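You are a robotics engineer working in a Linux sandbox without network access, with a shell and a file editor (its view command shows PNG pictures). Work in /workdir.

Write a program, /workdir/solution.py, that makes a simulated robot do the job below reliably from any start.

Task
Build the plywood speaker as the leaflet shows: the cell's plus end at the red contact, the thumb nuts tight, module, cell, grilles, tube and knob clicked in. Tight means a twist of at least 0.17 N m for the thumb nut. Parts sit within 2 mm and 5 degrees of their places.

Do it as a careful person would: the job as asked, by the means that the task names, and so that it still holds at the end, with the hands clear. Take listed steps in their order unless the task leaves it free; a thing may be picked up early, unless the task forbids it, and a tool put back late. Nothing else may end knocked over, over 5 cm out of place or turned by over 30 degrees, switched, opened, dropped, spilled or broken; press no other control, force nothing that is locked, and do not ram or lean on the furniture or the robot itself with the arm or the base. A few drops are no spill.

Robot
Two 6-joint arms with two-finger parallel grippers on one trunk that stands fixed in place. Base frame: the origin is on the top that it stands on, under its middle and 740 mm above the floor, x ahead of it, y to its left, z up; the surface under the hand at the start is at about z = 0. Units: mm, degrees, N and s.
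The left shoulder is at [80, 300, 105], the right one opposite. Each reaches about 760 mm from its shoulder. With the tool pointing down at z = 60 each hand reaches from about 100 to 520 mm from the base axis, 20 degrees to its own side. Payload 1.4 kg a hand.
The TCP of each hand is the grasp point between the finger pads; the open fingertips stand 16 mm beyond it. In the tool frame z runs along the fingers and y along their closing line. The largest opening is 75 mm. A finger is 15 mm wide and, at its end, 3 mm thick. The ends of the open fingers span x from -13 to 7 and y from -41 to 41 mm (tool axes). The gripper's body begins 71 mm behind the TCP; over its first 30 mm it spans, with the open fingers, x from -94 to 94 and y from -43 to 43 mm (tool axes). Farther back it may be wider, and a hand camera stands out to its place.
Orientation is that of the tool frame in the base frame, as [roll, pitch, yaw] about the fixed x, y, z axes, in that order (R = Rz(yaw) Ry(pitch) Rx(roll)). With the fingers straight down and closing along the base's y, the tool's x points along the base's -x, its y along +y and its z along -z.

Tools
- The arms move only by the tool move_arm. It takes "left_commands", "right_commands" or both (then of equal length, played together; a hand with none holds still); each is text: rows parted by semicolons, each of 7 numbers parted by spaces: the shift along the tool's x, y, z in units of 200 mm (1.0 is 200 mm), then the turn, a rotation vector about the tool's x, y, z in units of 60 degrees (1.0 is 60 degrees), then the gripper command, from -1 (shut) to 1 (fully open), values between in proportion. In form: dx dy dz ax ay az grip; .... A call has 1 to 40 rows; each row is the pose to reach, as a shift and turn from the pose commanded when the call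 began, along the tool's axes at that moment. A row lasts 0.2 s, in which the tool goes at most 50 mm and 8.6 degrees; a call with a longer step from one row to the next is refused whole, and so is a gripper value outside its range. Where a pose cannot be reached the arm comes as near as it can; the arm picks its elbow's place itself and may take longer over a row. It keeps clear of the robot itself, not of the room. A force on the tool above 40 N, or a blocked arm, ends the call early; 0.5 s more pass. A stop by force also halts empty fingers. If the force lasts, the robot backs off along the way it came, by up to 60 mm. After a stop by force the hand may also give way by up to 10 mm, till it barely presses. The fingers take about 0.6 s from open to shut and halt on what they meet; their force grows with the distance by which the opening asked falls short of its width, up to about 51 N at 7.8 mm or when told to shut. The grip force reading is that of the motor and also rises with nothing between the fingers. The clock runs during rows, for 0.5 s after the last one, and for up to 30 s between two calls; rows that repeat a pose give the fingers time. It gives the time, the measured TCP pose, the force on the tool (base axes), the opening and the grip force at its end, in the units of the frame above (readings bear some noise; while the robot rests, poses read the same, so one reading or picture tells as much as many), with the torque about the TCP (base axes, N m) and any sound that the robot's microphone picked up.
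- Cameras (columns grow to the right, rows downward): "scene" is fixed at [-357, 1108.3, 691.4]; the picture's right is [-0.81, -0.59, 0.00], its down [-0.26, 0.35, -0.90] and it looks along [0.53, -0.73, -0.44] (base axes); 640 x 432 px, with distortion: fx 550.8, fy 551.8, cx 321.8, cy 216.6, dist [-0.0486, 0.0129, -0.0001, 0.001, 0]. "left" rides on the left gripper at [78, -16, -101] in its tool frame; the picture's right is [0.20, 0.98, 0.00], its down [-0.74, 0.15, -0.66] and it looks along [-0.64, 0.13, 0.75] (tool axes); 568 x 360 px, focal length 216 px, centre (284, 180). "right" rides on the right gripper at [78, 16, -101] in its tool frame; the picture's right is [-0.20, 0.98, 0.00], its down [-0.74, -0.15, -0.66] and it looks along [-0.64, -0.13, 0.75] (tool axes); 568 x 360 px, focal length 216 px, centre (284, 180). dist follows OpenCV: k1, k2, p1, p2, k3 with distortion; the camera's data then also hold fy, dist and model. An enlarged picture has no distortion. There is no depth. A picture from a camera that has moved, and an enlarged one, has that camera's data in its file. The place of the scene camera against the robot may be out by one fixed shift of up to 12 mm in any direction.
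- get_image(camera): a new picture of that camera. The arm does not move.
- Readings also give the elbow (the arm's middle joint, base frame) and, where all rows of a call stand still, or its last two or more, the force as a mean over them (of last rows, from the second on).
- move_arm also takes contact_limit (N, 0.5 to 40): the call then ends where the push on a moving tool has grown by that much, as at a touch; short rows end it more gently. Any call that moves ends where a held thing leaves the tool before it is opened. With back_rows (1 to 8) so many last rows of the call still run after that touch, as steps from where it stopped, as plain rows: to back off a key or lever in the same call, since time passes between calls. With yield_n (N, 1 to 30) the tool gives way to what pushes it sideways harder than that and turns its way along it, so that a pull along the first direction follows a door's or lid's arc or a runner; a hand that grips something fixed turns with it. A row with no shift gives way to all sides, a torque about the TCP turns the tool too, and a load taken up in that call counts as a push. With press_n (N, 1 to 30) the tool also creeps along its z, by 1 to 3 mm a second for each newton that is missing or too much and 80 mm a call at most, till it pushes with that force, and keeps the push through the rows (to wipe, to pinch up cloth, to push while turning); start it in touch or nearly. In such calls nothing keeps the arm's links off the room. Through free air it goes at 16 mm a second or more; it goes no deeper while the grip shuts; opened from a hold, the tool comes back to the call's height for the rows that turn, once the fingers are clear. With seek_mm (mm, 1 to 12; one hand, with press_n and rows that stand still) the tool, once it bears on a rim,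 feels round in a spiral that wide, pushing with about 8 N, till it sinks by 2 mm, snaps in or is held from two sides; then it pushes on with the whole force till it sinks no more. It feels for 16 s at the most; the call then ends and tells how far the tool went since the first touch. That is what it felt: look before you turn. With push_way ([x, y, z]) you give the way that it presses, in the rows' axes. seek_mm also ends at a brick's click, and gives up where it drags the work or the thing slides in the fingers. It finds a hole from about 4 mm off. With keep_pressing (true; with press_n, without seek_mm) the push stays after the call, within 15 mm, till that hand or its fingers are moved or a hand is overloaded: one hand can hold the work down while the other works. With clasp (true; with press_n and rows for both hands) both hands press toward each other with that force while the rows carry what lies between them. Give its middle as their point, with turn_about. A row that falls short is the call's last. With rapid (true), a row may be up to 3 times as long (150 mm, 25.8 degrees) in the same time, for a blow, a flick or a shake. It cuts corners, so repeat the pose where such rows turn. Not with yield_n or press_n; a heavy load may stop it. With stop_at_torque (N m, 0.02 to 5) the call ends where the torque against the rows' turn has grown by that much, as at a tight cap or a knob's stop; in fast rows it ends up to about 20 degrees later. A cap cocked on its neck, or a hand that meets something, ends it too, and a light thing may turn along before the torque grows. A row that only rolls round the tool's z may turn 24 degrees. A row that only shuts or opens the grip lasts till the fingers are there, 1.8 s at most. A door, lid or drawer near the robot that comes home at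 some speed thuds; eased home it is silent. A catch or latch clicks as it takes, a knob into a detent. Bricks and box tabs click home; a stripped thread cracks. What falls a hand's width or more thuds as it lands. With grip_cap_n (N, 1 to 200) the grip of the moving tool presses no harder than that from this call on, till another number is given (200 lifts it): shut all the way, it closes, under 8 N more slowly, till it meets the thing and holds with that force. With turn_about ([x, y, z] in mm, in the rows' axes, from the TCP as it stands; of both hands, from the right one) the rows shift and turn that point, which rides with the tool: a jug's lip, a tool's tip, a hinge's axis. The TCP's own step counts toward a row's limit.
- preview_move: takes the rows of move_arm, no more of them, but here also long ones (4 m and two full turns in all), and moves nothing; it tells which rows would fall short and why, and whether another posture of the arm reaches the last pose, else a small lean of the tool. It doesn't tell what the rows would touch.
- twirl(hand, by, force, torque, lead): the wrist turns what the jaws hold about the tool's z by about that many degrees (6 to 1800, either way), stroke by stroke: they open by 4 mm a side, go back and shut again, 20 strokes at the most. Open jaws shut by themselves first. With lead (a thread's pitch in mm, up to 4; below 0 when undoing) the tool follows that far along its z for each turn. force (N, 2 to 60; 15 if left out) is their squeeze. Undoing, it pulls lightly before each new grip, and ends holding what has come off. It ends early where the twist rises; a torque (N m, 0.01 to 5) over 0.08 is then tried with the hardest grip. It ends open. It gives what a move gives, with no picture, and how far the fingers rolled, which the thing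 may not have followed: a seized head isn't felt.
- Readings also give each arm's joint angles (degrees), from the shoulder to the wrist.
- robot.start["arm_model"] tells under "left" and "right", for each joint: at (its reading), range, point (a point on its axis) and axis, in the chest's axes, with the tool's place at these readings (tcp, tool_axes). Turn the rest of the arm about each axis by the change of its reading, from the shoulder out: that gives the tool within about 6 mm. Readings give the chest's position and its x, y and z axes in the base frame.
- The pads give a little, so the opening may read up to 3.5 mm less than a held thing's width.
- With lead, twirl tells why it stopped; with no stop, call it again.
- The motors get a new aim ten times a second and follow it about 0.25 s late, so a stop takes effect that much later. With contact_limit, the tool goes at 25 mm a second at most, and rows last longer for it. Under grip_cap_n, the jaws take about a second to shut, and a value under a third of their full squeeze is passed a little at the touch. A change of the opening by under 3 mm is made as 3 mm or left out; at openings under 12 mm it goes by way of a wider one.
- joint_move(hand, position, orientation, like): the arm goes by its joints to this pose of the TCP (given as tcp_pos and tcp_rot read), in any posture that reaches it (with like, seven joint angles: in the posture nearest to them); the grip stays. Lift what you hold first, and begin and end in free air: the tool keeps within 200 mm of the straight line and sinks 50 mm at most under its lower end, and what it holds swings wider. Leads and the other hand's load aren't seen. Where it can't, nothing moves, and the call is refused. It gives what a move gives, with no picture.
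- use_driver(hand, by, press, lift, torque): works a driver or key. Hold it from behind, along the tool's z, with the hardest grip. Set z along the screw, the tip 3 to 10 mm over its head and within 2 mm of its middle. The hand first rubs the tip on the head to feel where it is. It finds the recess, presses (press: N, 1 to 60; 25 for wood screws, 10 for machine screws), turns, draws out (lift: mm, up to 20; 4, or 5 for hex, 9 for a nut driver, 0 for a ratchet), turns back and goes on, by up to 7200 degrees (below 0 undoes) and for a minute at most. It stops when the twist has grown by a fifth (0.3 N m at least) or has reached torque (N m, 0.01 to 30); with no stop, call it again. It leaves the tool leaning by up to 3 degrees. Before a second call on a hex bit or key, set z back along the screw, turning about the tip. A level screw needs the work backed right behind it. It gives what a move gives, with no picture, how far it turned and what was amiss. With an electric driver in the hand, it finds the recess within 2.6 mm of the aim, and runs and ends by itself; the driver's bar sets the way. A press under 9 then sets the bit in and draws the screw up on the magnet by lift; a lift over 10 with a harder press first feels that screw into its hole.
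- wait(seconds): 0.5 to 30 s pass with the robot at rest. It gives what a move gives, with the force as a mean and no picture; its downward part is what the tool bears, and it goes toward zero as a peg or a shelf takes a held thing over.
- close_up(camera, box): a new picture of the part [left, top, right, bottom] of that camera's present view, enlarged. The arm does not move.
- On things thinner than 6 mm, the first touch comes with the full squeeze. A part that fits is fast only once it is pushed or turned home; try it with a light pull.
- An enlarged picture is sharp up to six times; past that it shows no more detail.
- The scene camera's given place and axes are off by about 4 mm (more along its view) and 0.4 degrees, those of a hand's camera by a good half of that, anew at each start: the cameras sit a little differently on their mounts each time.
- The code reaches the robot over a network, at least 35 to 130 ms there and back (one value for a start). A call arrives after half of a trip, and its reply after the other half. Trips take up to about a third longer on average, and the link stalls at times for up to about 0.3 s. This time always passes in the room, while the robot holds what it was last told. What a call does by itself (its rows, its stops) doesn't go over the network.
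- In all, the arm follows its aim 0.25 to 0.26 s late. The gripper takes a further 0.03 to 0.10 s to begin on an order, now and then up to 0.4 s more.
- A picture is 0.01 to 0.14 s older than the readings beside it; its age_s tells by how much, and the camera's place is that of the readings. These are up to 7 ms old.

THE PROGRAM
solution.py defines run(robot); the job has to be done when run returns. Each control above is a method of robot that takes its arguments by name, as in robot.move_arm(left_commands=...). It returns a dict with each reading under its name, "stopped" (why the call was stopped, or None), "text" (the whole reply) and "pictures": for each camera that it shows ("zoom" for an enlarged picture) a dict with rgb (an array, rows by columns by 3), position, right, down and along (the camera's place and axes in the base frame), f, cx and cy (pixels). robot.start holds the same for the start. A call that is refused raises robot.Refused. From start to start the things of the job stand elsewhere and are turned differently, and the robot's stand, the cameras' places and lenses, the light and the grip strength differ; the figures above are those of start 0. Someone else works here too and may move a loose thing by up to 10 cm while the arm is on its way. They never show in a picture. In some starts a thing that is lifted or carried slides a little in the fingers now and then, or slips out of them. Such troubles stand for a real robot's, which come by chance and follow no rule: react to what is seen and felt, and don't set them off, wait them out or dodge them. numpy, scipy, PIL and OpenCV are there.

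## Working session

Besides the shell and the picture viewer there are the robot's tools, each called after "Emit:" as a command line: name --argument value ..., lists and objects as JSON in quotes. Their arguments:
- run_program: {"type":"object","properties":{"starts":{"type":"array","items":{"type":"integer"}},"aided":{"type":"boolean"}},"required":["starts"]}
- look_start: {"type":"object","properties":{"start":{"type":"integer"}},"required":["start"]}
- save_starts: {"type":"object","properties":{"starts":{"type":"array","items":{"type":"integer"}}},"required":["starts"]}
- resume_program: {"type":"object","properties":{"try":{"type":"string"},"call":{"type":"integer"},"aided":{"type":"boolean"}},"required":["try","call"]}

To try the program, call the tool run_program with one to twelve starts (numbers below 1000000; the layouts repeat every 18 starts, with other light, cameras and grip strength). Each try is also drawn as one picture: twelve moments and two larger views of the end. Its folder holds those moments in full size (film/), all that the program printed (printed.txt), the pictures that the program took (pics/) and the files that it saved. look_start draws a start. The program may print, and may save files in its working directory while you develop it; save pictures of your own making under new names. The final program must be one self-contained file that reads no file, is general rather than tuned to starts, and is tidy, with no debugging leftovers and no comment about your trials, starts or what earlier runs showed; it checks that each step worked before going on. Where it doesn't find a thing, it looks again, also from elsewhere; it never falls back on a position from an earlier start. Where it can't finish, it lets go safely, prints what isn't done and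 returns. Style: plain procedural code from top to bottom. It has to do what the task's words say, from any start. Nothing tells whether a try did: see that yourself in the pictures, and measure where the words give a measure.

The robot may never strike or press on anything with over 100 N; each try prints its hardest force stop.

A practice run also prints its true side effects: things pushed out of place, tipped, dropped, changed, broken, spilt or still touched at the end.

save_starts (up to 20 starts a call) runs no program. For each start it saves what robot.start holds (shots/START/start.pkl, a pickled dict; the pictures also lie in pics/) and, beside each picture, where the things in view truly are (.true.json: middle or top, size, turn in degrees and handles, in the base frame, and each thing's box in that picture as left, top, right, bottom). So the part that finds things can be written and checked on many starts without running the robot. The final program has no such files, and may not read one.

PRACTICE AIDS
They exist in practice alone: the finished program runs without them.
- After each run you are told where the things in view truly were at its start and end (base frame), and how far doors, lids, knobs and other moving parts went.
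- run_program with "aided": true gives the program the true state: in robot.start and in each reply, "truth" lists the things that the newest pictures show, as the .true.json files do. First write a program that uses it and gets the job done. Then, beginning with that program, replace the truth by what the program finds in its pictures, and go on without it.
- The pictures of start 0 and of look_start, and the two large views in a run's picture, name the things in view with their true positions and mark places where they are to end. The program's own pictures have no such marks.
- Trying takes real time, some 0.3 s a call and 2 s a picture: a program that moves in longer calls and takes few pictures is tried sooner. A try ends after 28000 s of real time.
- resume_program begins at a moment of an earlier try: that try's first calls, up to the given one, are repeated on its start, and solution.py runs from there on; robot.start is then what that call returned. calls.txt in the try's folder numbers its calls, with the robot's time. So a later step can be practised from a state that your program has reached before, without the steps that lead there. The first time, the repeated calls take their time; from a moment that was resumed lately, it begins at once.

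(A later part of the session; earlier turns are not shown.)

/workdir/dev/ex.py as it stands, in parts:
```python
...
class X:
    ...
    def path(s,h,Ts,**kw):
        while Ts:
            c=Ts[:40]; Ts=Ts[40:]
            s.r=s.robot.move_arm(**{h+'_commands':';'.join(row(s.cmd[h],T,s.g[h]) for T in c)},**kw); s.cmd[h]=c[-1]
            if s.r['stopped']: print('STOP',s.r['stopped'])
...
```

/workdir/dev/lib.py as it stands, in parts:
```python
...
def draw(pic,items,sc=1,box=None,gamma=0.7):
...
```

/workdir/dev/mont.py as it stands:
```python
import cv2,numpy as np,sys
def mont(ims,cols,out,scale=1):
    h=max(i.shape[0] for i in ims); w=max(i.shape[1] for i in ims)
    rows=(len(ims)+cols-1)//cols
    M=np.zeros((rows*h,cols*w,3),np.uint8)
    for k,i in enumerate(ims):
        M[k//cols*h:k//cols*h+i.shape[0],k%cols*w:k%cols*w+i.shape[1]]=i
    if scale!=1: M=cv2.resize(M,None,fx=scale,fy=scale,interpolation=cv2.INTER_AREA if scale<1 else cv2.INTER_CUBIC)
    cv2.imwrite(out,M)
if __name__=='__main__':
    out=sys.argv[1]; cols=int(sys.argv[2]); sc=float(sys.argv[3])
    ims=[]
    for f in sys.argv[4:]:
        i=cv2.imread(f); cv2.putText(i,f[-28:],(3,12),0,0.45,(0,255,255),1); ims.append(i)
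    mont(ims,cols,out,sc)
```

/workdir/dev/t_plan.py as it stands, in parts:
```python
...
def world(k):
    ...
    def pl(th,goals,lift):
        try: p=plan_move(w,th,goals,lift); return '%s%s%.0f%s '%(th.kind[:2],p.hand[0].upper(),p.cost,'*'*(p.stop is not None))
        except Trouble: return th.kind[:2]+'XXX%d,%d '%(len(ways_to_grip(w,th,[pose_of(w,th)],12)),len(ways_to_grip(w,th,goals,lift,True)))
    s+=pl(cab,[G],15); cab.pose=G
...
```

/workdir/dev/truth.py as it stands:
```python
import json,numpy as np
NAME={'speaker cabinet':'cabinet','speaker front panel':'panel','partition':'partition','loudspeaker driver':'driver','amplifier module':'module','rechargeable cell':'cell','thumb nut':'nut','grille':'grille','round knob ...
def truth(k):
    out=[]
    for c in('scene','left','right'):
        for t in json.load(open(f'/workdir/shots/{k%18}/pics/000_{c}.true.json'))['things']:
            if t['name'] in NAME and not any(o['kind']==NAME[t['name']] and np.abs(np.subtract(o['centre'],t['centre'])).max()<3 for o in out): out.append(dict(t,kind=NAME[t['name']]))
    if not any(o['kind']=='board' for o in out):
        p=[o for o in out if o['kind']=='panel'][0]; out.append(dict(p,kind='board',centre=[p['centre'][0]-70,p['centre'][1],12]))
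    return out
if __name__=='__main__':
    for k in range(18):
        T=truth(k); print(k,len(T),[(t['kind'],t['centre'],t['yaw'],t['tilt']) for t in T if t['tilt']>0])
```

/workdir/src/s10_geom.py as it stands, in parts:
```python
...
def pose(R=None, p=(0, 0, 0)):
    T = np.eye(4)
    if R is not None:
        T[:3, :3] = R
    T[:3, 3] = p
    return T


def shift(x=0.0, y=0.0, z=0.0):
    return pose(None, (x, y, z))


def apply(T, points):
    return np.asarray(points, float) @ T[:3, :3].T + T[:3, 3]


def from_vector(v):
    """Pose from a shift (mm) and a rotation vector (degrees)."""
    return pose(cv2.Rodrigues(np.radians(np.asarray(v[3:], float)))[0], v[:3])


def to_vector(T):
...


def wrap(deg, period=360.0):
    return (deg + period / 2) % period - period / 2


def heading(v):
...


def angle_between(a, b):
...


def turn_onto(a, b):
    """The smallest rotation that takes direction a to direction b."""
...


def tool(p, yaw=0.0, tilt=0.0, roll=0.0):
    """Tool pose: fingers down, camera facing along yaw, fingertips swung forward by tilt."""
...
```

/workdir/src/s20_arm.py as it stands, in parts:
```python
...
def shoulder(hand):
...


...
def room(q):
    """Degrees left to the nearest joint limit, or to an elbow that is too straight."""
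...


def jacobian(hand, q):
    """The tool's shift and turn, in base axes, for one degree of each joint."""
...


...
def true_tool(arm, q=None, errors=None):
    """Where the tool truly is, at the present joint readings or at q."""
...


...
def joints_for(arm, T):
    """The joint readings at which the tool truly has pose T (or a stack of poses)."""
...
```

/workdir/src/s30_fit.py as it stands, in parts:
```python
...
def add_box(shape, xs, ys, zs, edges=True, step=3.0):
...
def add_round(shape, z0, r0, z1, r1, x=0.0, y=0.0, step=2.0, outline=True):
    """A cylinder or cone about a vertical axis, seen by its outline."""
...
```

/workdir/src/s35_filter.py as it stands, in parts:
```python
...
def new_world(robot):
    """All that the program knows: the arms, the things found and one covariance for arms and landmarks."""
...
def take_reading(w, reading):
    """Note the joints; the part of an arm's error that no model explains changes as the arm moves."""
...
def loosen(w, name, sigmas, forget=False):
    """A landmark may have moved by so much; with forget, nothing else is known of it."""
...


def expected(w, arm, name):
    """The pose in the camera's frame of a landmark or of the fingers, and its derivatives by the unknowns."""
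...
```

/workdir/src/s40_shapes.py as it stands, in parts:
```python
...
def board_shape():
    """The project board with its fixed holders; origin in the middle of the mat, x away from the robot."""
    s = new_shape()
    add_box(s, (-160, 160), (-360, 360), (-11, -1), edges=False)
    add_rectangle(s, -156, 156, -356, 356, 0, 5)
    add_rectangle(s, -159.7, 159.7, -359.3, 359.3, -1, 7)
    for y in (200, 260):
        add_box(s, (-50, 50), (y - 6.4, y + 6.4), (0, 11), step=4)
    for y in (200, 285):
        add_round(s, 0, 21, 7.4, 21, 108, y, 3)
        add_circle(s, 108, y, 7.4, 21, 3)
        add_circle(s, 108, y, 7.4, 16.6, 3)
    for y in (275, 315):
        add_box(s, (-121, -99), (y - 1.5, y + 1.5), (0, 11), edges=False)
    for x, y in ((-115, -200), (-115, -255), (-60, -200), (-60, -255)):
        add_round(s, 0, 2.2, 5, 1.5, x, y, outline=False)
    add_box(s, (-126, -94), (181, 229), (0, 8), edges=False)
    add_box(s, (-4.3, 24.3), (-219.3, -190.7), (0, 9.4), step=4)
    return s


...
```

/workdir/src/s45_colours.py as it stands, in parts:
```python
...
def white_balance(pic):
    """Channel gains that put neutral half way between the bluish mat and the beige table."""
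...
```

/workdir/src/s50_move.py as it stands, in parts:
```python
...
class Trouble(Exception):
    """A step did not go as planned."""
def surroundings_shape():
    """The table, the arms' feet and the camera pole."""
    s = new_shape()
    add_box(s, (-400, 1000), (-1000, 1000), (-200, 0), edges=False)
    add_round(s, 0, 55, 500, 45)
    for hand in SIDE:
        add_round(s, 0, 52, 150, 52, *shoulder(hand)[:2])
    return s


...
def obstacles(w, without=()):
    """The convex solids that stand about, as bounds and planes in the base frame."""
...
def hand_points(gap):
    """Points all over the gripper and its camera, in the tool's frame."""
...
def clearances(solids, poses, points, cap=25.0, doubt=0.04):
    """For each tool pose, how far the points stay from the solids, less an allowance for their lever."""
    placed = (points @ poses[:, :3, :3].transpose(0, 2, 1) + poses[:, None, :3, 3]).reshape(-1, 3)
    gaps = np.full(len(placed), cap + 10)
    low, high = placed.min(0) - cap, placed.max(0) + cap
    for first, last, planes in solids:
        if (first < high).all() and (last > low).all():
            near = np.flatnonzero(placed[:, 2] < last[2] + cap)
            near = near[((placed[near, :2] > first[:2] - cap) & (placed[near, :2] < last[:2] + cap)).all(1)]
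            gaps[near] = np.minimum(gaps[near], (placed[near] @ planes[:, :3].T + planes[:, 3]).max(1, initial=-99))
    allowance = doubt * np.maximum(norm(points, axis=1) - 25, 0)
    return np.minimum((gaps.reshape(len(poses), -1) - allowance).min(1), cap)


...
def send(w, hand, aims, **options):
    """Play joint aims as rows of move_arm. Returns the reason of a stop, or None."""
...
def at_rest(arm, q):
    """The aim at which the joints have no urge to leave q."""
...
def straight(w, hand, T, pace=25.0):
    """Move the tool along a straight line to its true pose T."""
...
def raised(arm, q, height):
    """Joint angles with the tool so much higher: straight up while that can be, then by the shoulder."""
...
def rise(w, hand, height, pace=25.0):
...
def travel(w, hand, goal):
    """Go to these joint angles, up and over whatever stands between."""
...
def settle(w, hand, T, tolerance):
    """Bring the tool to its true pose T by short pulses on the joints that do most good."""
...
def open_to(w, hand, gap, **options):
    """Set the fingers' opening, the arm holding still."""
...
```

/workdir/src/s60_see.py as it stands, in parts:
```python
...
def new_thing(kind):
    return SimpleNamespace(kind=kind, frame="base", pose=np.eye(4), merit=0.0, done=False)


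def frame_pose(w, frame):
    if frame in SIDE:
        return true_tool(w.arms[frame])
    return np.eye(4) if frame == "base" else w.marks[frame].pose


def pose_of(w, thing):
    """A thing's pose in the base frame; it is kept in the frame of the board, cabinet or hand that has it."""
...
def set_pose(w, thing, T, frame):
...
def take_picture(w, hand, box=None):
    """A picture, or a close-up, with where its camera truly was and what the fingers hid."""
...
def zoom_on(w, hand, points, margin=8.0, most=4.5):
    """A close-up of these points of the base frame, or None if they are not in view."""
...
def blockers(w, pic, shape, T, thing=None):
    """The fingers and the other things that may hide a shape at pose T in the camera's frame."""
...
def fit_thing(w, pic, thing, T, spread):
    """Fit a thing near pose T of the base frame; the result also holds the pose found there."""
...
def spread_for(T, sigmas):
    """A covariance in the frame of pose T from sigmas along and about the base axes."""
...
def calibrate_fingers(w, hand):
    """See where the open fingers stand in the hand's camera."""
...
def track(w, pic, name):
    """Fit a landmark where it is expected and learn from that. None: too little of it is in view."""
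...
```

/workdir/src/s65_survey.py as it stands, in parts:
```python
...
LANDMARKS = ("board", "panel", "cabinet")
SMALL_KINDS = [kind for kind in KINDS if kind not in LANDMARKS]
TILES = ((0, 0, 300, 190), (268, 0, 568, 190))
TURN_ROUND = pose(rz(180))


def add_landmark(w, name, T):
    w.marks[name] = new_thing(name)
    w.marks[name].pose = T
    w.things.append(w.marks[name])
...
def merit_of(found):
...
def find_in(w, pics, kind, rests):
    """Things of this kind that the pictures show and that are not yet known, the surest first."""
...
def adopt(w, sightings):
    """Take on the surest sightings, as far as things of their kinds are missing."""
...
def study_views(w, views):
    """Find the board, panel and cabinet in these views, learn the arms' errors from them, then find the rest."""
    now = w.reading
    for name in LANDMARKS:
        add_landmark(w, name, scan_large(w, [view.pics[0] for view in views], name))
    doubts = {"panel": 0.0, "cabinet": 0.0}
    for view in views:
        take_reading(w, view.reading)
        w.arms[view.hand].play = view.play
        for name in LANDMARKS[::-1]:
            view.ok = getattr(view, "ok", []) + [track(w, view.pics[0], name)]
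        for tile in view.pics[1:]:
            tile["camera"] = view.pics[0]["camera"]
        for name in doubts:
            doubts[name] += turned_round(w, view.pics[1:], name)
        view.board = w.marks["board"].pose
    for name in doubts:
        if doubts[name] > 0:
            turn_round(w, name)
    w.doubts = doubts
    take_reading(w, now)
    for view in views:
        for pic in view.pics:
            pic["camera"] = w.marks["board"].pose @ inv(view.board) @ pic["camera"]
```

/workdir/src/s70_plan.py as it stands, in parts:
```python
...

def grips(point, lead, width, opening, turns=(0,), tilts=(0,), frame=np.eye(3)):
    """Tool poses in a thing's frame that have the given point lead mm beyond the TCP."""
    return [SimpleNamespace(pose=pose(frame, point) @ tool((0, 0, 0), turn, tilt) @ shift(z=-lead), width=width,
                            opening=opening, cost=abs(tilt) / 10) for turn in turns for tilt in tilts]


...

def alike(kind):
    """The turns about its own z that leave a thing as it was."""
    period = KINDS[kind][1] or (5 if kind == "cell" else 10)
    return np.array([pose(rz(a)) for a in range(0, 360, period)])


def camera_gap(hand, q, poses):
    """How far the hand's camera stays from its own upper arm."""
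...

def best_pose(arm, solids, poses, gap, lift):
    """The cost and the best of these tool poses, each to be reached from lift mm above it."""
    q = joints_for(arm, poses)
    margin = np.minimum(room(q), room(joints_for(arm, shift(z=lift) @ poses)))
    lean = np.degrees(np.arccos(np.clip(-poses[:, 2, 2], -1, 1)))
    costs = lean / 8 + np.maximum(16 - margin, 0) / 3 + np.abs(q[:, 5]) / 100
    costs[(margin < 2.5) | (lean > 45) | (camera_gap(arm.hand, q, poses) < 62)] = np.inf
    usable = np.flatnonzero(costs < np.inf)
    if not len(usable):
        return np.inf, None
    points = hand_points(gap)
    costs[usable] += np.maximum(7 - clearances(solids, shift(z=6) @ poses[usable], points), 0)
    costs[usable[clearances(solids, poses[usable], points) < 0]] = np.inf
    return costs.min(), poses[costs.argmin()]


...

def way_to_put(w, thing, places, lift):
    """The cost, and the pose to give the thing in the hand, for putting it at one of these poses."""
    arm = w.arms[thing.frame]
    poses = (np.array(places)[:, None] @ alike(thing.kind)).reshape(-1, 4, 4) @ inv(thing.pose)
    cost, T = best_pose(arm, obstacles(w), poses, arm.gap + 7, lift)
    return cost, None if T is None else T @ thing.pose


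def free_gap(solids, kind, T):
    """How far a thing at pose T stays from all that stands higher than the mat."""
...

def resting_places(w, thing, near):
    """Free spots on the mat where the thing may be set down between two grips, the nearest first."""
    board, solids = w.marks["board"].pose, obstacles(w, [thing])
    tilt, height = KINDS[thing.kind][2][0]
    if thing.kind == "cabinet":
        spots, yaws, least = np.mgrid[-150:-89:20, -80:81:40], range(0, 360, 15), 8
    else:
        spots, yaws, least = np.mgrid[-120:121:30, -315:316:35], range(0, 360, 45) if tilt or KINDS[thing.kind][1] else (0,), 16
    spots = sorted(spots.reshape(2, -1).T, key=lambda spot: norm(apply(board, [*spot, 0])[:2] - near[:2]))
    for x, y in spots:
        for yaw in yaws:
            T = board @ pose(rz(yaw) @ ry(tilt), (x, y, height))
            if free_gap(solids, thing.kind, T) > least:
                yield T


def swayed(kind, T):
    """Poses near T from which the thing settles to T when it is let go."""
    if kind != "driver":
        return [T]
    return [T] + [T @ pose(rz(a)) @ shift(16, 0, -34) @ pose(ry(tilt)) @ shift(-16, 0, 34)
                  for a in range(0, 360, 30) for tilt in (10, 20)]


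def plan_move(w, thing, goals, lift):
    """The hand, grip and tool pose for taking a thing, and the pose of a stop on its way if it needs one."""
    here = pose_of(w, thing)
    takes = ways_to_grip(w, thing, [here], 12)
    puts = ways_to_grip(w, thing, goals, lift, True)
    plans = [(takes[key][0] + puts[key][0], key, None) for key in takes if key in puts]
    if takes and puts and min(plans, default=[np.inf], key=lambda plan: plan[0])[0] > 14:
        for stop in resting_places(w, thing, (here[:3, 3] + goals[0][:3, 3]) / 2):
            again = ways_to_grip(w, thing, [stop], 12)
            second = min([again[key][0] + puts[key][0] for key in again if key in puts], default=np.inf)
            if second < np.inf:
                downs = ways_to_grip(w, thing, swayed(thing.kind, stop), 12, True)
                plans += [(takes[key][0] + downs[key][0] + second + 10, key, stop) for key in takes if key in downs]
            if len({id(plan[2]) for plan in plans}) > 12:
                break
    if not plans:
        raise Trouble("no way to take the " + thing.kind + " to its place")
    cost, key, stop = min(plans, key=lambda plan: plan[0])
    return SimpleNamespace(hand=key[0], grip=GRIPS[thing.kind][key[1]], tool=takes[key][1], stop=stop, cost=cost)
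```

View /workdir/v/a.png

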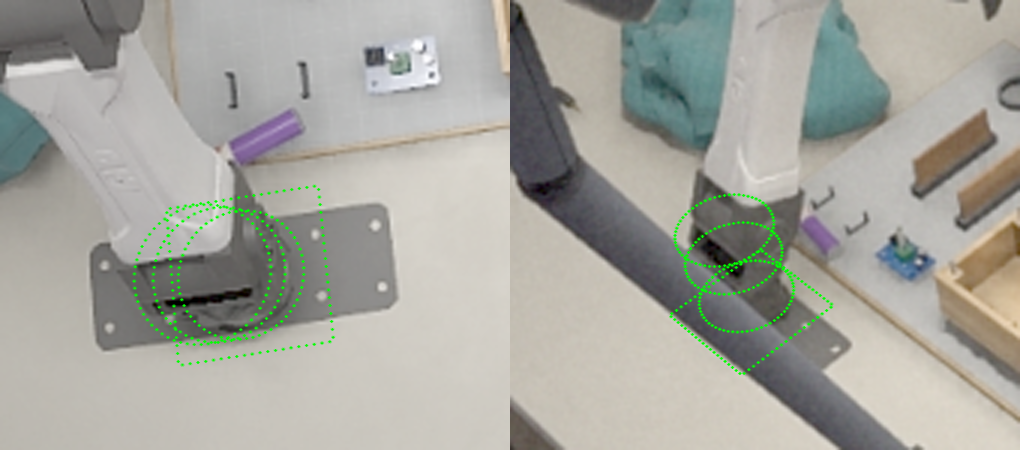

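```bash
cd /workdir && python3 - <<'E'
p='src/s50_move.py'; s=open(p).read()
s=s.replace('''        add_round(s, 0, 52, 150, 52, *shoulder(hand)[:2])
''','''        x, y, _ = shoulder(hand)
        add_box(s, (x - 37, x + 37), (y - 101, y + 101), (0, 12), edges=False)
        add_round(s, 0, 38, 60, 38, x, y)
        add_round(s, 60, 52, 145, 52, x, y)
''')
open(p,'w').write(s)
p='src/s70_plan.py'; s=open(p).read()
a=s.index('def grips'); b=s.index('def alike')
s=s[:a]+'''def grips(points, lead, width, turns=(0,), tilts=(0, -15, 15, -30, 30), frame=np.eye(3)):
    """Tool poses in a thing's frame that have one of the points lead mm beyond the TCP."""
    return [SimpleNamespace(pose=pose(frame, point) @ tool((0, 0, 0), turn, tilt) @ shift(z=-lead), width=width,
                            cost=abs(tilt) / 20 + norm(np.subtract(point, points[0])) / 10 * (len(points) > 2))
            for point in points for turn in turns for tilt in tilts]


GRIPS = {
    "cabinet": grips([(0, -49, -7), (0, 49, -7)], 9, 6, (0, 180), (0, -15, 15)),
    "cell": grips([(0, 0, 0), (0, 0, -20), (0, 0, 20)], 11, 18, (0, 180), frame=ry(-90)),
    "module": grips([(0, 0, 8.5)], 12.5, 12.8, (0, 180), (0, -15, 15)),
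    "partition": grips([(0, 0, -8)], 10, 4, (90,)),
    "panel": grips([(0, -19.6, -2.5)], 13, 64.8, (0, 180), (0, -12, 12)),
    "nut": grips([(0, 0, -5)], 10, 21.6),
    "driver": grips([(0, 0, -3)], 13.8, 52, tilts=(0,)) + grips([(0, 0, -3)], 9, 52, tilts=np.r_[-65:-19:15, 20:66:15]),
    "grille": grips([(0, 0, -5)], 12.5, 59, tilts=(0,)) + grips([(0, 0, -5)], 13.8, 59, tilts=(-18, 18)),
    "tube": grips([(0, 0, -3.5)], 13.5, 30),
    "knob": grips([(0, 0, -7)], 11, 22),
}


'''+s[b:]
a=s.index('def best_pose'); b=s.index('def way_to_put')
s=s[:a]+'''def best_pose(arm, solids, poses, gap, lift, shunned=()):
    """The cost and the best of these tool poses, each to be reached from lift mm above it."""
    q = joints_for(arm, poses)
    margin = np.minimum(room(q), room(joints_for(arm, shift(z=lift) @ poses)))
    lean = np.degrees(np.arccos(np.clip(-poses[:, 2, 2], -1, 1)))
    costs = lean / 8 + np.maximum(16 - margin, 0) / 3 + np.abs(q[:, 5]) / 100
    costs += sum(6 * (norm(q - failed, axis=1) < 25) for failed in shunned)
    costs[(margin < 2.5) | (lean > 50) | (camera_gap(arm.hand, q, poses) < 62)] = np.inf
    order, points, best = np.argsort(costs), hand_points(gap), (np.inf, None)
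    for batch in np.array_split(order, len(order) // 6 + 1):
        if costs[batch[0]] >= best[0]:
            break
        totals = costs[batch] + np.maximum(6 - clearances(solids, shift(z=6) @ poses[batch], points, 8), 0)
        totals[clearances(solids, poses[batch], points, 8) < 0] = np.inf
        if totals.min() < best[0]:
            best = (totals.min(), poses[batch[totals.argmin()]])
    return best


def ways_to_grip(w, thing, places, lift, keys=None):
    """For each hand and grip that suit the thing at one of these poses: the cost and the tool's pose."""
    solids, ways = obstacles(w, [thing]), {}
    poses = (np.array(places)[:, None] @ alike(thing.kind)).reshape(-1, 4, 4)
    for hand, k in keys or itertools.product(SIDE, range(len(GRIPS[thing.kind]))):
        grip = GRIPS[thing.kind][k]
        cost, T = best_pose(w.arms[hand], solids, poses @ grip.pose, grip.width + 6, lift, thing.shunned)
        if cost < np.inf:
            ways[hand, k] = (cost + grip.cost, T)
    return ways


'''+s[b:]
s=s.replace("goals, lift, True)","goals, lift)").replace("[stop], 12)","[stop], 12, puts)").replace("stop), 12, True)","stop), 12, takes)")
s=s.replace("for tilt in (10, 20)]","for tilt in (11, 22)]").replace("arm.gap + 7, lift)","arm.gap + 7, lift, thing.shunned)")
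open(p,'w').write(s)
p='src/s60_see.py'; s=open(p).read()
s=s.replace("merit=0.0, done=False)","merit=0.0, done=False, shunned=[])")
open(p,'w').write(s)
E
cd dev; sed -i 's/lift,True)/lift)/' t_plan.py; export OMP_NUM_THREADS=1 OPENBLAS_NUM_THREADS=1; (python3 t_plan.py 0 1 2 3  6  8  > /tmp/a.txt 2>&1 &  python3 t_plan.py 9 10 11 12 13  15 > /tmp/b.txt 2>&1; wait); cat /tmp/a.txt /tmp/b.txt
```

```text
0 (240,83) caL1 ceL7 moL1 paL2 paL1 paL3 nuL5 nuL11 nuL2 nuR1 drXXX6,0 drXXX4,0 grR3 grR11 tuR5 knR4  2s
1 (190,8) caL0 ceL26* moR6 paL3 paL2 paR3 nuR5 nuR6 nuR11 nuR0 drXXX8,0 drXXX7,0 grR1 grR3 tuR2 knR1  5s
2 (190,8) caR0 ceL3 moL1 paL3 paL2 paL3 nuL4 nuL8 nuR10 nuR0 drXXX7,0 drXXX3,0 grR1 grR3 tuR2 knR1  2s
3 (240,6) caR0 ceL8 moL7 paL5 paL2 paR5 nuR5 nuR8 nuR0 nuR0 drXXX7,0 drXXX0,0 grR0 grR7 tuR3 knR2  2s
6 (240,-42) caR1 ceR8 moR6 paL5 paL3 paR3 nuR3 nuR5 nuR0 nuR0 drXXX9,0 drXXX7,0 grR1 grR2 tuR2 knR1  2s
8 (190,18) caL14* ceXXX0,12 moL1 paL3 paL2 paL3 nuL5 nuR7 nuR0 nuR0 drXXX7,0 drXXX7,0 grR1 grR7 tuR2  4s
9 (240,33) caL1 ceL20* moL1 paL3 paL2 paL3 nuR8 nuR11 nuR7 nuR1 drXXX6,0 drXXX7,0 grR1 grR6 tuR3 knR2  5s
10 (190,18) caL0 moL1 paL3 paL2 paL3 nuR8 nuR7 nuR6 nuR0 drXXX7,0 drXXX7,0 grR1 grR4 tuR2 knR2  1s
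11 (240,8) caR0 ceL6 moL7 paL4 paL2 paR5 nuR6 nuR8 nuR0 nuR0 drXXX7,0 drXXX7,0 grR0 grR5 tuR3 knR2  2s
12 (240,8) caR2 ceL6 moL1 paL4 paL2 paL5 nuL5 nuL9 nuR0 nuR0 drXXX7,0 drXXX3,0 grR0 grR4 tuR3 knR2  2s
13 (190,13) caR0 ceL3 moL1 paL3 paL2 paL3 nuR8 nuR6 nuR0 nuR0 drXXX7,0 drXXX6,0 grR1 grR4 tuR2 knR1  2s
15 (190,13) caR0 ceL11 moL1 paL3 paL2 paL3 nuR10 nuR6 nuR0 nuR0 drXXX7,0 drXXX7,0 grR1 grR6 tuR2 knR1  2s
```

```bash
cd /workdir/dev && cat > /tmp/x.py <<'E'
import sys; sys.path.insert(0,'/workdir/dev')
from t_plan import *
w=world(1); cab=w.marks['cabinet']; cab.kind='speaker'; w.things.remove(w.marks['panel']); sol=obstacles(w)
g=GRIPS['driver'][0]; P=cab.pose@shift(-84,0,11)@alike('driver')@g.pose; print(g.pose, clearances(sol,P,hand_points(58),8)[::4], room(joints_for(w.arms['left'],P))[::4])
for k,kind in((8,'cell'),(3,'driver')):
    w=world(k)
    for th in [t for t in w.things if t.kind==kind]:
        if ways_to_grip(w,th,[pose_of(w,th)],12): continue
        T=pose_of(w,th); h='left' if T[1,3]>0 else 'right'; arm=w.arms[h]; print(k,kind,T[:3,3],T[:3,2]); sol=obstacles(w,[th]); rows=[]
        for n,g in enumerate(GRIPS[kind]):
            P=T@alike(kind)@g.pose; q=joints_for(arm,P); lean=np.degrees(np.arccos(-P[:,2,2])); cg=camera_gap(h,q,P); cl=clearances(sol,P,hand_points(g.width+6))
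            for i in range(len(P)): rows.append((min(room(q[i])-2.5,50-lean[i],cg[i]-62,cl[i]),n,room(q[i]),lean[i],cg[i],cl[i],*q[i]))
        for r in sorted(rows)[::-1][:3]: print('   ',np.round(r[1:],1))
E
python3 /tmp/x.py
```

```text
[[-1.   0.   0.   0. ]
 [ 0.   1.   0.   0. ]
 [ 0.   0.  -1.  10.8]
 [ 0.   0.   0.   1. ]] [-0.45 -0.45 -0.45 -0.45 -0.45 -0.45 -0.45 -0.45 -0.45] [ 19.03  18.77  19.34  20.1   -2.7  -48.21 -28.85  14.95  19.83]
8 cell [188.  280.   20.3] [0.99 0.16 0.  ]
    [  1.   23.8  15.8  79.   -1.5   5.2  -1.1 132.8  64.2  92.1  15. ]
    [ 11.   24.2  15.   61.9  -1.8   2.7  -6.5 137.6  63.8  87.9  11.3]
    [ 21.   22.7  18.   96.2  -2.1   7.2   4.4 127.6  65.3  96.2  18.3]
3 driver [503.58 372.03  27.39] [0.92 0.18 0.36]
    [   1.   -12.3   45.9  337.8   -5.1    7.9   59.2   50.1  100.3  128.5 -130.3]
    [  8.  -15.4   4.  115.5   9.   -9.4  67.5  19.6  95.9  90.9   1.6]
    [  1.  -16.   45.9 363.6  -2.1 -26.6  55.5  56.8  95.   51.9 134. ]
```

```bash
cd /workdir && python3 - <<'E'
p='src/s40_shapes.py'; s=open(p).read()
s=s.replace('''        add_box(s, (-121, -99), (y - 1.5, y + 1.5), (0, 11), edges=False)
''','''        for xs, height in (((-121, -99), 2), ((-121.5, -119), 11), ((-101, -98.5), 11)):
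            add_box(s, xs, (y - 1.5, y + 1.5), (0, height), edges=False)
''')
open(p,'w').write(s)
E
cd dev; cat > /tmp/x.py <<'E'
import sys; sys.path.insert(0,'/workdir/dev')
from t_plan import *
w=world(1); cab=w.marks['cabinet']; cab.kind='speaker'; w.things=[t for t in w.things if t.kind!='panel']; sol=obstacles(w)
g=GRIPS['driver'][0]; P=cab.pose@shift(-84,0,11)@alike('driver')@g.pose; pts=hand_points(58)
c=np.array([clearances(sol,P[:1],p[None],8)[0] for p in pts]); i=np.argsort(c)[:3]; print(c[i],pts[i],apply(inv(cab.pose)@P[0],pts[i]))
E
python3 /tmp/x.py
```

```text
[-0.45 -0.45 -0.44] [[  7.  -31.9  16. ]
 [  7.   31.9  16. ]
 [ -4.5  31.9  16. ]] [[-91.  -31.9   5.8]
 [-91.   31.9   5.8]
 [-79.5  31.9   5.8]]
```

```bash
cd /workdir && python3 - <<'E'
p='src/s50_move.py'; s=open(p).read()
s=s.replace("gaps = np.full(len(placed), cap + 10)","gaps = np.full(len(placed), cap + 10.0)")
open(p,'w').write(s)
p='src/s70_plan.py'; s=open(p).read()
s=s.replace("grip.width + 6, lift, thing.shunned)","grip.width + 4, lift, thing.shunned)").replace("points, 8) < 0]","points, 8) < -0.5]")
a=s.index('def resting_places'); b=s.index('def swayed')
s=s[:a]+'''def resting_places(w, thing, near, rest):
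    """Free spots on the mat where the thing may be set down between two grips, the nearest first."""
    board, solids = w.marks["board"].pose, obstacles(w, [thing])
    tilt, height = rest
    if thing.kind == "cabinet":
        spots, yaws, least = np.mgrid[-150:-89:20, -80:81:40], range(0, 360, 15), 8
    else:
        spots, yaws, least = np.mgrid[-120:121:30, -315:316:35], range(0, 360, 45) if tilt or KINDS[thing.kind][1] else (0,), 16
    spots = sorted(spots.reshape(2, -1).T, key=lambda spot: norm(apply(board, [*spot, 0])[:2] - near[:2]))
    for x, y in spots:
        for yaw in yaws:
            T = board @ pose(rz(yaw) @ ry(tilt), (x, y, height))
            if free_gap(solids, thing.kind, T) > least:
                yield T


'''+s[b:]
a=s.index('def plan_move')
s=s[:a]+'''def plan_move(w, thing, goals, lift):
    """The hand, grip and tool pose for taking a thing, and the poses of a stop on its way if it needs one."""
    here, rests = pose_of(w, thing), KINDS[thing.kind][2]
    takes = ways_to_grip(w, thing, [here], 12)
    puts = ways_to_grip(w, thing, goals, lift)
    if thing.kind == "nut":
        puts = {key: way for key, way in puts.items() if key[1] == 0}
    if not takes or not puts:
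        raise Trouble(f"no grip reaches the {thing.kind} or its place")
    plans = [(takes[key][0] + puts[key][0], key, None) for key in takes if key in puts]
    if min([plan[0] for plan in plans], default=np.inf) > 14:
        for stop in itertools.islice(resting_places(w, thing, (here[:3, 3] + goals[0][:3, 3]) / 2, rests[0]), 150):
            second = min([way[0] + puts[key][0] for key, way in ways_to_grip(w, thing, [stop], 12, puts).items()], default=0)
            if second:
                stops = swayed(thing.kind, stop)
                plans += [(takes[key][0] + way[0] + second + 10, key, stops)
                          for key, way in ways_to_grip(w, thing, stops, 12, takes).items()]
            if len({id(plan[2]) for plan in plans}) > 12:
                break
    if not plans:
        rest = min(rests, key=lambda rest: abs(rest[0] - angle_between(here[:3, 2], [0, 0, 1])))
        for stop in itertools.islice(resting_places(w, thing, np.array([280, np.clip(here[1, 3], -200, 200)]), rest), 32):
            choice = len(ways_to_grip(w, thing, [stop], 12))
            plans += [(takes[key][0] + way[0] - choice, key, [stop])
                      for key, way in ways_to_grip(w, thing, [stop], 12, takes).items()]
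    if not plans:
        raise Trouble(f"no way to take the {thing.kind} to its place")
    cost, key, stops = min(plans, key=lambda plan: plan[0])
    return SimpleNamespace(hand=key[0], grip=GRIPS[thing.kind][key[1]], tool=takes[key][1], stops=stops, cost=cost)
'''
s=s.replace("tilts=np.r_[-65:-19:15, 20:66:15]","tilts=np.r_[-95:-19:15, 20:96:15]")
open(p,'w').write(s)
E
cd dev; sed -i 's/p.stop is/p.stops is/' t_plan.py; export OMP_NUM_THREADS=1 OPENBLAS_NUM_THREADS=1; (python3 t_plan.py 0 1 2 3  6  8  > /tmp/a.txt 2>&1 &  python3 t_plan.py 9 10 11 12 13  15 > /tmp/b.txt 2>&1; wait); cat /tmp/a.txt /tmp/b.txt
```

```text
0 (240,78) caL1 ceL7 moL1 paL2 paL1 paL2 nuL5 nuR11* nuL2 nuR1 drL3 drL20* grR3 grR10 tuR5 knR3  3s
1 (190,8) caL0 ceL20* moR6 paL3 paL2 paR3 nuR5 nuR10* nuR21* nuR0 drL4 drL1 grR1 grR4 tuR2 knR1  4s
2 (190,8) caR0 ceL3 moL1 paL3 paL2 paL2 nuL4 nuR11* nuR18* nuR0 drL4 drL21* grR1 grR4 tuR2 knR1  3s
3 (240,6) caR0 ceL7 moL6 paL5 paL2 paR4 nuR5 nuR11* nuR0 nuR0 drL6 drL-1* grR1 grR7 tuR3 knR2  5s
6 (240,-42) caR1 ceR7 moR6 paL5 paL3 paR2 nuR3 nuR5 nuR0 nuR0 drL14* drL21* grR1 grR3 tuR2 knR1  3s
8 (190,18) caL14* ceXXX0,16 moL1 paL3 paL2 paL2 nuL5 nuR11* nuR0 nuR0 drL4 drL1 grR1 grR6 tuR2  4s
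9 (240,28) caL1 ceL19* moL1 paL4 paL2 paL3 nuR11* nuR11* nuL12 nuR1 drL4 drL2 grR1 grR6 tuR3 knR2  6s
10 (190,18) caL0 moL1 paL3 paL2 paL2 nuR11 nuL10 nuR6 nuR0 drL4 drL1 grR1 grR4 tuR2 knR2  1s
11 (240,8) caR0 ceL5 moL6 paL4 paL2 paR5 nuR6 nuR11* nuR0 nuR0 drL5 drL1 grR1 grR5 tuR3 knR2  2s
12 (240,8) caR2 ceL5 moL1 paL4 paL2 paL4 nuL5 nuR11* nuR0 nuR0 drL5 drL25* grR1 grR5 tuR3 knR2  3s
13 (190,13) caR0 ceL3 moL1 paL3 paL2 paL2 nuR12 nuL9 nuR0 nuR0 drL4 drL1 grR1 grR4 tuR2 knR1  2s
15 (190,13) caR0 ceL10 moL1 paL3 paL2 paL2 nuR11 nuR10* nuR0 nuR0 drL4 drL1 grR1 grR6 tuR2 knR1  3s
```

```bash
cd /workdir/dev && cat > /tmp/x.py <<'E'
import sys; sys.path.insert(0,'/workdir/dev')
from t_plan import *
w=world(8); th=[t for t in w.things if t.kind=='cell'][0]; T=pose_of(w,th); h='left'; arm=w.arms[h]; sol=obstacles(w,[th]); rows=[]
for n,g in enumerate(GRIPS['cell']):
    P=T@alike('cell')@g.pose; q=joints_for(arm,P); lean=np.degrees(np.arccos(-P[:,2,2])); cg=camera_gap(h,q,P); cl=clearances(sol,P,hand_points(g.width+4))
    for i in range(len(P)): rows.append((min(room(q[i])-2.5,50-lean[i],cg[i]-62,cl[i]),n,i,room(q[i]),lean[i],cg[i],cl[i]))
for r in sorted(rows)[::-1][:4]:
    P=(T@alike('cell')@GRIPS['cell'][r[1]].pose)[r[2]][None]; pts=hand_points(22); c=np.array([clearances(sol,P,p[None],8)[0] for p in pts]); i=c.argmin()
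    print(np.round(r[1:],1),pts[i],apply(P[0],pts[i]))
E
python3 /tmp/x.py
```

```text
[ 1.   1.  23.8 15.8 79.  -1.5] [-98.  -15.5 -52. ] [300.5  279.05  54.3 ]
[ 10.    7.   18.4  35.  108.4  -1.8] [  7.  -13.9  16. ] [162.66 267.36   8.23]
[11.   0.  24.2 15.  61.9 -1.8] [ 80.  30. -94.] [114.07 298.66 142.43]
[21.   2.  22.7 18.  96.2 -2.1] [-56. -62. -52.] [288.1  225.88  55.19]
```

```bash
cd /workdir && python3 - <<'E'
p='src/s70_plan.py'; s=open(p).read()
s=s.replace("11, 18, (0, 180), frame=ry(-90))","11, 18, (0, 180), (0, -8, 8, -16, 16, -30, 30), ry(-90))")
open(p,'w').write(s)
p='src/s60_see.py'; s=open(p).read()
s=s.replace('else w.marks[frame].pose','else pose_of(w, w.marks[frame])')
open(p,'w').write(s)
p='src/s65_survey.py'; s=open(p).read()
s=s.replace('''            view.ok = getattr(view, "ok", []) + [track(w, view.pics[0], name)]
''','''            track(w, view.pics[0], name)
''').replace("    w.doubts = doubts\n","")
s=s.replace('''TURN_ROUND = pose(rz(180))
''','''TURN_ROUND = pose(rz(180))
# Views of the left hand as x, y, z, yaw and tilt; the right hand's are their mirror images.
VIEWS = ((215, 140, 166, -20, 0), (300, 90, 150, -55, 8), (380, 200, 150, 0, 8), (390, 350, 150, 20, 8),
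         (300, 270, 160, 0, 0), (215, 290, 160, 0, -12))
PARKED = (240, 370, 160, 10, 0)
''')
s+='''

def view_pose(hand, view):
    x, y, z, yaw, tilt = view
    return tool((x, y * SIDE[hand], z), yaw * SIDE[hand], tilt)


def park(w, hand):
    arm = w.arms[hand]
    goal = joints_for(arm, view_pose(hand, PARKED))
    if np.abs(goal - arm.q).max() > 5:
        travel(w, hand, goal)


def take_view(w, hand):
    arm, wide = w.arms[hand], take_picture(w, hand)
    if arm.balance is None:
        arm.balance = wide["balance"] = white_balance(wide)
    return SimpleNamespace(hand=hand, reading=w.reading, play=arm.play,
                           pics=[wide] + [take_picture(w, hand, box) for box in TILES])


def survey(w):
    """Look over the whole board with both hands and find all that belongs to the job."""
    views = []
    for hand, arm in w.arms.items():
        for view in VIEWS:
            travel(w, hand, joints_for(arm, view_pose(hand, view)))
            if view is VIEWS[0]:
                calibrate_fingers(w, hand)
            views.append(take_view(w, hand))
        park(w, hand)
    study_views(w, views)
    w.surveyed = True
    tiles = [pic for view in views for pic in view.pics[1:]]
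    for kinds in (SMALL_KINDS[:5], SMALL_KINDS[5:]):
        adopt(w, [thing for kind in kinds for thing in find_in(w, tiles, kind, KINDS[kind][2])])
'''
s=s.replace('''    take_reading(w, now)
''','''    take_reading(w, now)
    for hand, arm in w.arms.items():
        arm.play = plays[hand]
''').replace('''    now = w.reading
''','''    now, plays = w.reading, {hand: arm.play for hand, arm in w.arms.items()}
''')
open(p,'w').write(s)
E
cat > src/s75_handle.py <<'E'
# ---------------------------------------------------------------- taking things and setting them down

def corners_of(thing, T):
    return apply(T, np.vstack(SHAPES[thing.kind]["corners"]))


def look(w, hand):
    """Learn from a wide picture where the hand is against the landmarks. Returns those that it confirms."""
    pic = take_picture(w, hand)
    names = [name for name in LANDMARKS[::-1] if name in w.marks and w.marks[name].frame == "base"]
    return [name for name in names if track(w, pic, name)]


def sight(w, hand, thing, doubt):
    """Measure a thing that lies within about doubt mm of where it is expected."""
    seen = look(w, hand)
    if thing.kind in LANDMARKS:
        return thing.kind in seen
    T = pose_of(w, thing)
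    pic = zoom_on(w, hand, corners_of(thing, T), 6 + 2 * doubt)
    if pic is None:
        return False
    tilted = 1 + 3 * (min(abs(wrap(angle_between(T[:3, 2], [0, 0, 1]), 90)), 3) > 2)
    found = fit_thing(w, pic, thing, T, spread_for(T, [doubt, doubt, 0.6 * tilted, tilted, tilted, 1.5 * doubt]))
    if merit_of(found) < 0.45:
        return False
    set_pose(w, thing, found["pose"], thing.frame)
    return True


def measure_held(w, hand, pic=None):
    """See how the thing sits in the fingers: as it was taken, or else slid."""
    arm, thing = w.arms[hand], w.arms[hand].held
    if abs(arm.gap - thing.width) > 4.5:
        raise Trouble(f"the {thing.kind} has left the fingers")
    pic = pic or zoom_on(w, hand, corners_of(thing, pose_of(w, thing)), 10)
    T, fits = true_tool(arm), []
    for sigmas in ([1, 0.5, 0.5, 0.5, 0.8, 0.8], [4, 0.7, 3, 1.5, 7, 3]):
        fits.append(fit_thing(w, pic, thing, T @ thing.anchor, spread_for(thing.anchor, sigmas)))
        if fits[0]["share"] > 0.72 and fits[0]["strain"] < 4:
            break
    found = fits[-1] if fits[-1]["share"] > fits[0]["share"] + 0.08 or fits[0]["strain"] > 5 else fits[0]
    if found["share"] < 0.4:
        raise Trouble(f"the {thing.kind} is not seen in the fingers")
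    thing.pose = inv(T) @ found["pose"]
    if found is not fits[0]:
        thing.anchor = thing.pose


def widest_opening(w, thing, T, width):
    """The widest useful opening at which the fingers still stay clear of what stands beside the thing."""
    solids = obstacles(w, [thing])
    gaps = [min(width + more, 75) for more in (18, 13, 9, 6)]
    free = [min(clearances(solids, (shift(z=3) @ T)[None], hand_points(gap))[0], 2.5) for gap in gaps]
    return gaps[int(np.argmax(np.array(free) > max(free) - 0.3))]


def take(w, thing, plan):
    """Look at the thing from above, grip it as planned and lift it."""
    hand, arm = plan.hand, w.arms[plan.hand]
    park(w, OTHER[hand])
    planned = pose_of(w, thing)
    relation = inv(planned) @ plan.tool
    height = corners_of(thing, planned)[:, 2].max() - apply(plan.tool, [0, 0, 16])[2]
    arm.grip = widest_opening(w, thing, plan.tool, plan.grip.width) / 37.5 - 1
    travel(w, hand, raised(arm, joints_for(arm, plan.tool), height + 18))
    for lift, doubt, tolerance in ((min(height + 3, 16), 5, 1.5), (0, 1.5, 0.8)):
        if not sight(w, hand, thing, doubt):
            thing.merit = -1.0
            raise Trouble(f"the {thing.kind} is not where it was")
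        T = pose_of(w, thing) @ relation
        if norm(to_vector(inv(plan.tool) @ T)) > 18:
            return False
        straight(w, hand, shift(z=lift) @ T)
        arrived = settle(w, hand, shift(z=lift) @ T, tolerance)
    if not arrived and norm(to_vector(inv(T) @ true_tool(arm))[:3]) > 2:
        thing.shunned.append(arm.q)
        raise Trouble(f"the fingers do not get to the {thing.kind}")
    held = inv(true_tool(arm)) @ pose_of(w, thing)
    open_to(w, hand, 0)
    if abs(arm.gap - plan.grip.width + 1) > 3.5:
        thing.shunned.append(arm.q)
        raise Trouble(f"the fingers missed the {thing.kind}")
    arm.held, thing.frame, thing.width = thing, hand, arm.gap
    thing.pose = thing.anchor = centred(held, inv(relation))
    if thing.kind in LANDMARKS:
        loosen(w, thing.kind, [3, 3, 1.5, 1, 1, 1.5], forget=True)
    rise(w, hand, 24)
    measure_held(w, hand)
    return True


def centred(before, planned):
    """How a thing sits once the pads have shut on it: they leave it only its shift and turn in their plane."""
    move = to_vector(before @ inv(planned) @ shift(z=10))
    return from_vector(move * [1, 0, 1, 0, 1, 0]) @ shift(z=-10) @ planned


def pressing(arm, force):
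    """What the joints' aims must lead by for the tool to push straight down with this force."""
    return jacobian(arm.hand, arm.q)[2] * -force / STIFFNESS


def dip(w, hand, distance):
    """Lower the tool a few mm by the shoulder alone, so that the wrist's friction keeps its aim."""
    arm = w.arms[hand]
    step = np.eye(6)[1] * (distance / -jacobian(hand, arm.q)[2, 1] + arm.drag[:, 1].mean())
    return send(w, hand, [at_rest(arm, arm.q) + step * part for part in (0.5, 0.75, 1, 1)])


def relax(w, hand):
    """Take all push off the tool."""
    arm = w.arms[hand]
    send(w, hand, [at_rest(arm, arm.q)] * 2)


def let_go(w, hand, frame):
    """Open the fingers a little and rise off the thing, which now belongs to the given frame."""
    arm, thing = w.arms[hand], w.arms[hand].held
    relax(w, hand)
    set_pose(w, thing, pose_of(w, thing), frame)
    arm.held = None
    open_to(w, hand, max(widest_opening(w, thing, true_tool(arm), thing.width + 1), 13))
    rise(w, hand, corners_of(thing, pose_of(w, thing))[:, 2].max() - apply(true_tool(arm), [0, 0, 16])[2] + 14)


def set_down(w, thing, stops):
    """Put the held thing on the mat at one of these poses."""
    hand, arm = thing.frame, w.arms[thing.frame]
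    _, T = way_to_put(w, thing, stops, 10)
    if T is None:
        raise Trouble(f"the {thing.kind} cannot be set down as it is held")
    on_board = inv(w.marks["board"].pose) @ T
    travel(w, hand, raised(arm, joints_for(arm, T @ inv(thing.pose)), 18))
    look(w, hand)
    measure_held(w, hand)
    goal = shift(z=2) @ w.marks["board"].pose @ on_board @ inv(thing.pose)
    straight(w, hand, goal)
    settle(w, hand, goal, 2.0)
    dip(w, hand, 5)
    let_go(w, hand, "base" if thing.kind in LANDMARKS else "board")
    if thing.kind not in LANDMARKS:
        T = pose_of(w, thing)
        set_pose(w, thing, pose(turn_onto(T[:3, 2], stops[0][:3, 2] * [1, 1, 1]) @ T[:3, :3], [*T[:2, 3], stops[0][2, 3]]), "board")
    sight(w, hand, thing, 5)


def cabinet_place(w):
    """Where both hands can work on the cabinet: along the board's near edge, near the robot's middle."""
    cabinet, board = w.marks["cabinet"], w.marks["board"].pose
    solids = obstacles(w, [cabinet])
    places = [board @ pose(rz(-90), (-100, y, 60)) for y in range(-60, 61, 5)]
    return min(places, key=lambda T: abs(T[1, 3] - 10) + 30 * max(12 - free_gap(solids, "cabinet", T), 0))


def place_cabinet(w):
    cabinet = w.marks["cabinet"]
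    for _ in range(4):
        goal = cabinet_place(w)
        off = to_vector(inv(goal) @ cabinet.pose)
        if abs(off[0]) < 20 and -6 < off[1] < 12 and norm(off[3:5]) < 1.5 and abs(off[5]) < 4:
            return
        plan = plan_move(w, cabinet, [goal], 15)
        if take(w, cabinet, plan):
            set_down(w, cabinet, plan.stops or [goal])
E
cat > dev/harness.py <<'E'
# dev wrapper: logging, annotated pictures, checkpoints
import sys,os,traceback; sys.path.insert(0,'/workdir/dev')
os.environ['OMP_NUM_THREADS']='1'; os.environ['OPENBLAS_NUM_THREADS']='1'
import lib
from lib import *
LOG=open('log.txt','a',buffering=1); N=dict(call=0,pic=0,depth=0)
def log(*a): print('[%d]'%N['call']+' '*N['depth'],*a,file=LOG)
def f(v,n=1): return '('+' '.join(('%.'+str(n)+'f')%x for x in np.ravel(v))+')'
class Spy:
    def __init__(s,r): s.r=r; s.start=r.start; s.Refused=r.Refused
    def __getattr__(s,k):
        fn=getattr(s.r,k)
        def g(**kw):
            out=fn(**kw); N['call']+=1; t=out.get('text','')
            snd=[l for l in t.split('\n') if any(x in l.lower() for x in('click','thud','crack','sound','heard'))]
            if out.get('stopped') or snd or k in('twirl',): log('   !',k,out.get('stopped'),snd, t if k=='twirl' and N.get('verbose') else '')
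            return out
        return g
def spy(name,after):
    fn=getattr(lib,name)
    def g(*a,**kw):
        N['depth']+=1
        try: r=fn(*a,**kw)
        finally: N['depth']-=1
        after(r,*a,**kw); return r
    setattr(lib,name,g)
def keep(pic,items,tag):
    N['pic']+=1; os.makedirs('dbg',exist_ok=True); cv2.imwrite('dbg/%03d_%s.jpg'%(N['pic'],tag),draw(pic,items),[1,88]); return N['pic']
def fit_log(r,w,pic,thing,T,spread):
    if not w.surveyed or N.get('quiet'): return
    n=keep(pic,[(SHAPES[thing.kind],r['T'],blockers(w,pic,SHAPES[thing.kind],r['T'],thing))],thing.kind)
    pickle.dump(dict(pic={k:v for k,v in pic.items() if k not in('tones','distances','colours')},T=r['T'],guess=inv(pic['camera'])@T,kind=thing.kind,blockers=[(b[0],b[1],b[2]) for b in blockers(w,pic,SHAPES[thing.kind],r['T'],thing)]),open('dbg/%03d.pkl'%n,'wb')) if N.get('pkl') else 0
    log('fit#%d'%n,thing.kind,'z%.1f'%(pic['f']/216),'e%.2f c%.2f n%d s%.1f'%(r['share'],r['colour'],r['count'],r['strain']),'d',f(r['pose'][:3,3]-T[:3,3]),f(T[:3,:3]@to_vector(inv(T)@r['pose'])[3:]))
spy('fit_thing',fit_log)
_find=lib.find_in
def quiet_find(*a):
    N['quiet']=1; r=_find(*a); N['quiet']=0; return r
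lib.find_in=quiet_find
def tl(w,h): T=true_tool(w.arms[h]); return f(T[:3,3])
spy('settle',lambda r,w,h,T,tol:log('settle',r,'tol',tol,f(true_tool(w.arms[h])[:3,3]-T[:3,3]),f(T[:3,:3]@to_vector(inv(T)@true_tool(w.arms[h]))[3:])))
spy('travel',lambda r,w,h,q:log('travel',h,tl(w,h),'q',f(w.arms[h].q,0),'miss',f(w.arms[h].q-q)) if w.surveyed else 0)
spy('open_to',lambda r,w,h,g,**k:log('open_to %.0f gap %.1f force %.0f'%(g,w.arms[h].gap,w.reading[h+'_finger_force'])))
spy('dip',lambda r,w,h,d:log('dip',d,tl(w,h),f(w.reading[h+'_ft_force'])))
spy('plan_move',lambda p,w,t,g,l:log('PLAN',t.kind,f(pose_of(w,t)[:3,3],0),p.hand,'cost %.1f'%p.cost,'lean %.0f'%angle_between(p.tool[:3,2],[0,0,-1]),'stop',None if p.stops is None else f(p.stops[0][:3,3],0),'t=%.0f'%w.reading['t']))
spy('measure_held',lambda r,w,h,pic=None:log('held',f(w.arms[h].held.pose[:3,3]),'z',f(w.arms[h].held.pose[:3,2],3),'gap %.1f'%w.arms[h].gap))
def things(w):
    for t in w.things: T=pose_of(w,t); log(t.kind,f(T[:3,3]),'yaw %.1f tilt %.1f merit %.1f'%(heading(T[:3,0]),angle_between(T[:3,2],[0,0,1]),t.merit))
def save(w,tag):
    r=w.robot; w.robot=None; pickle.dump((w,N),open(f'state_{tag}.pkl','wb')); w.robot=r; log('SAVED',tag,'call',N['call'],'t',w.reading['t'])
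def load(robot,path):
    w,n=pickle.load(open(path,'rb')); w.robot=Spy(robot); N['call']=n['call']; return w
E
cat > solution.py <<'E'
import sys; sys.path.insert(0,'/workdir/dev')
from harness import *
def run(robot):
    w=new_world(Spy(robot)); N['pkl']=1
    try:
        lib.survey(w); things(w); save(w,'survey')
        lib.place_cabinet(w); things(w); save(w,'cab')
    except Exception: log(traceback.format_exc())
E
```

```text
(no output)
```

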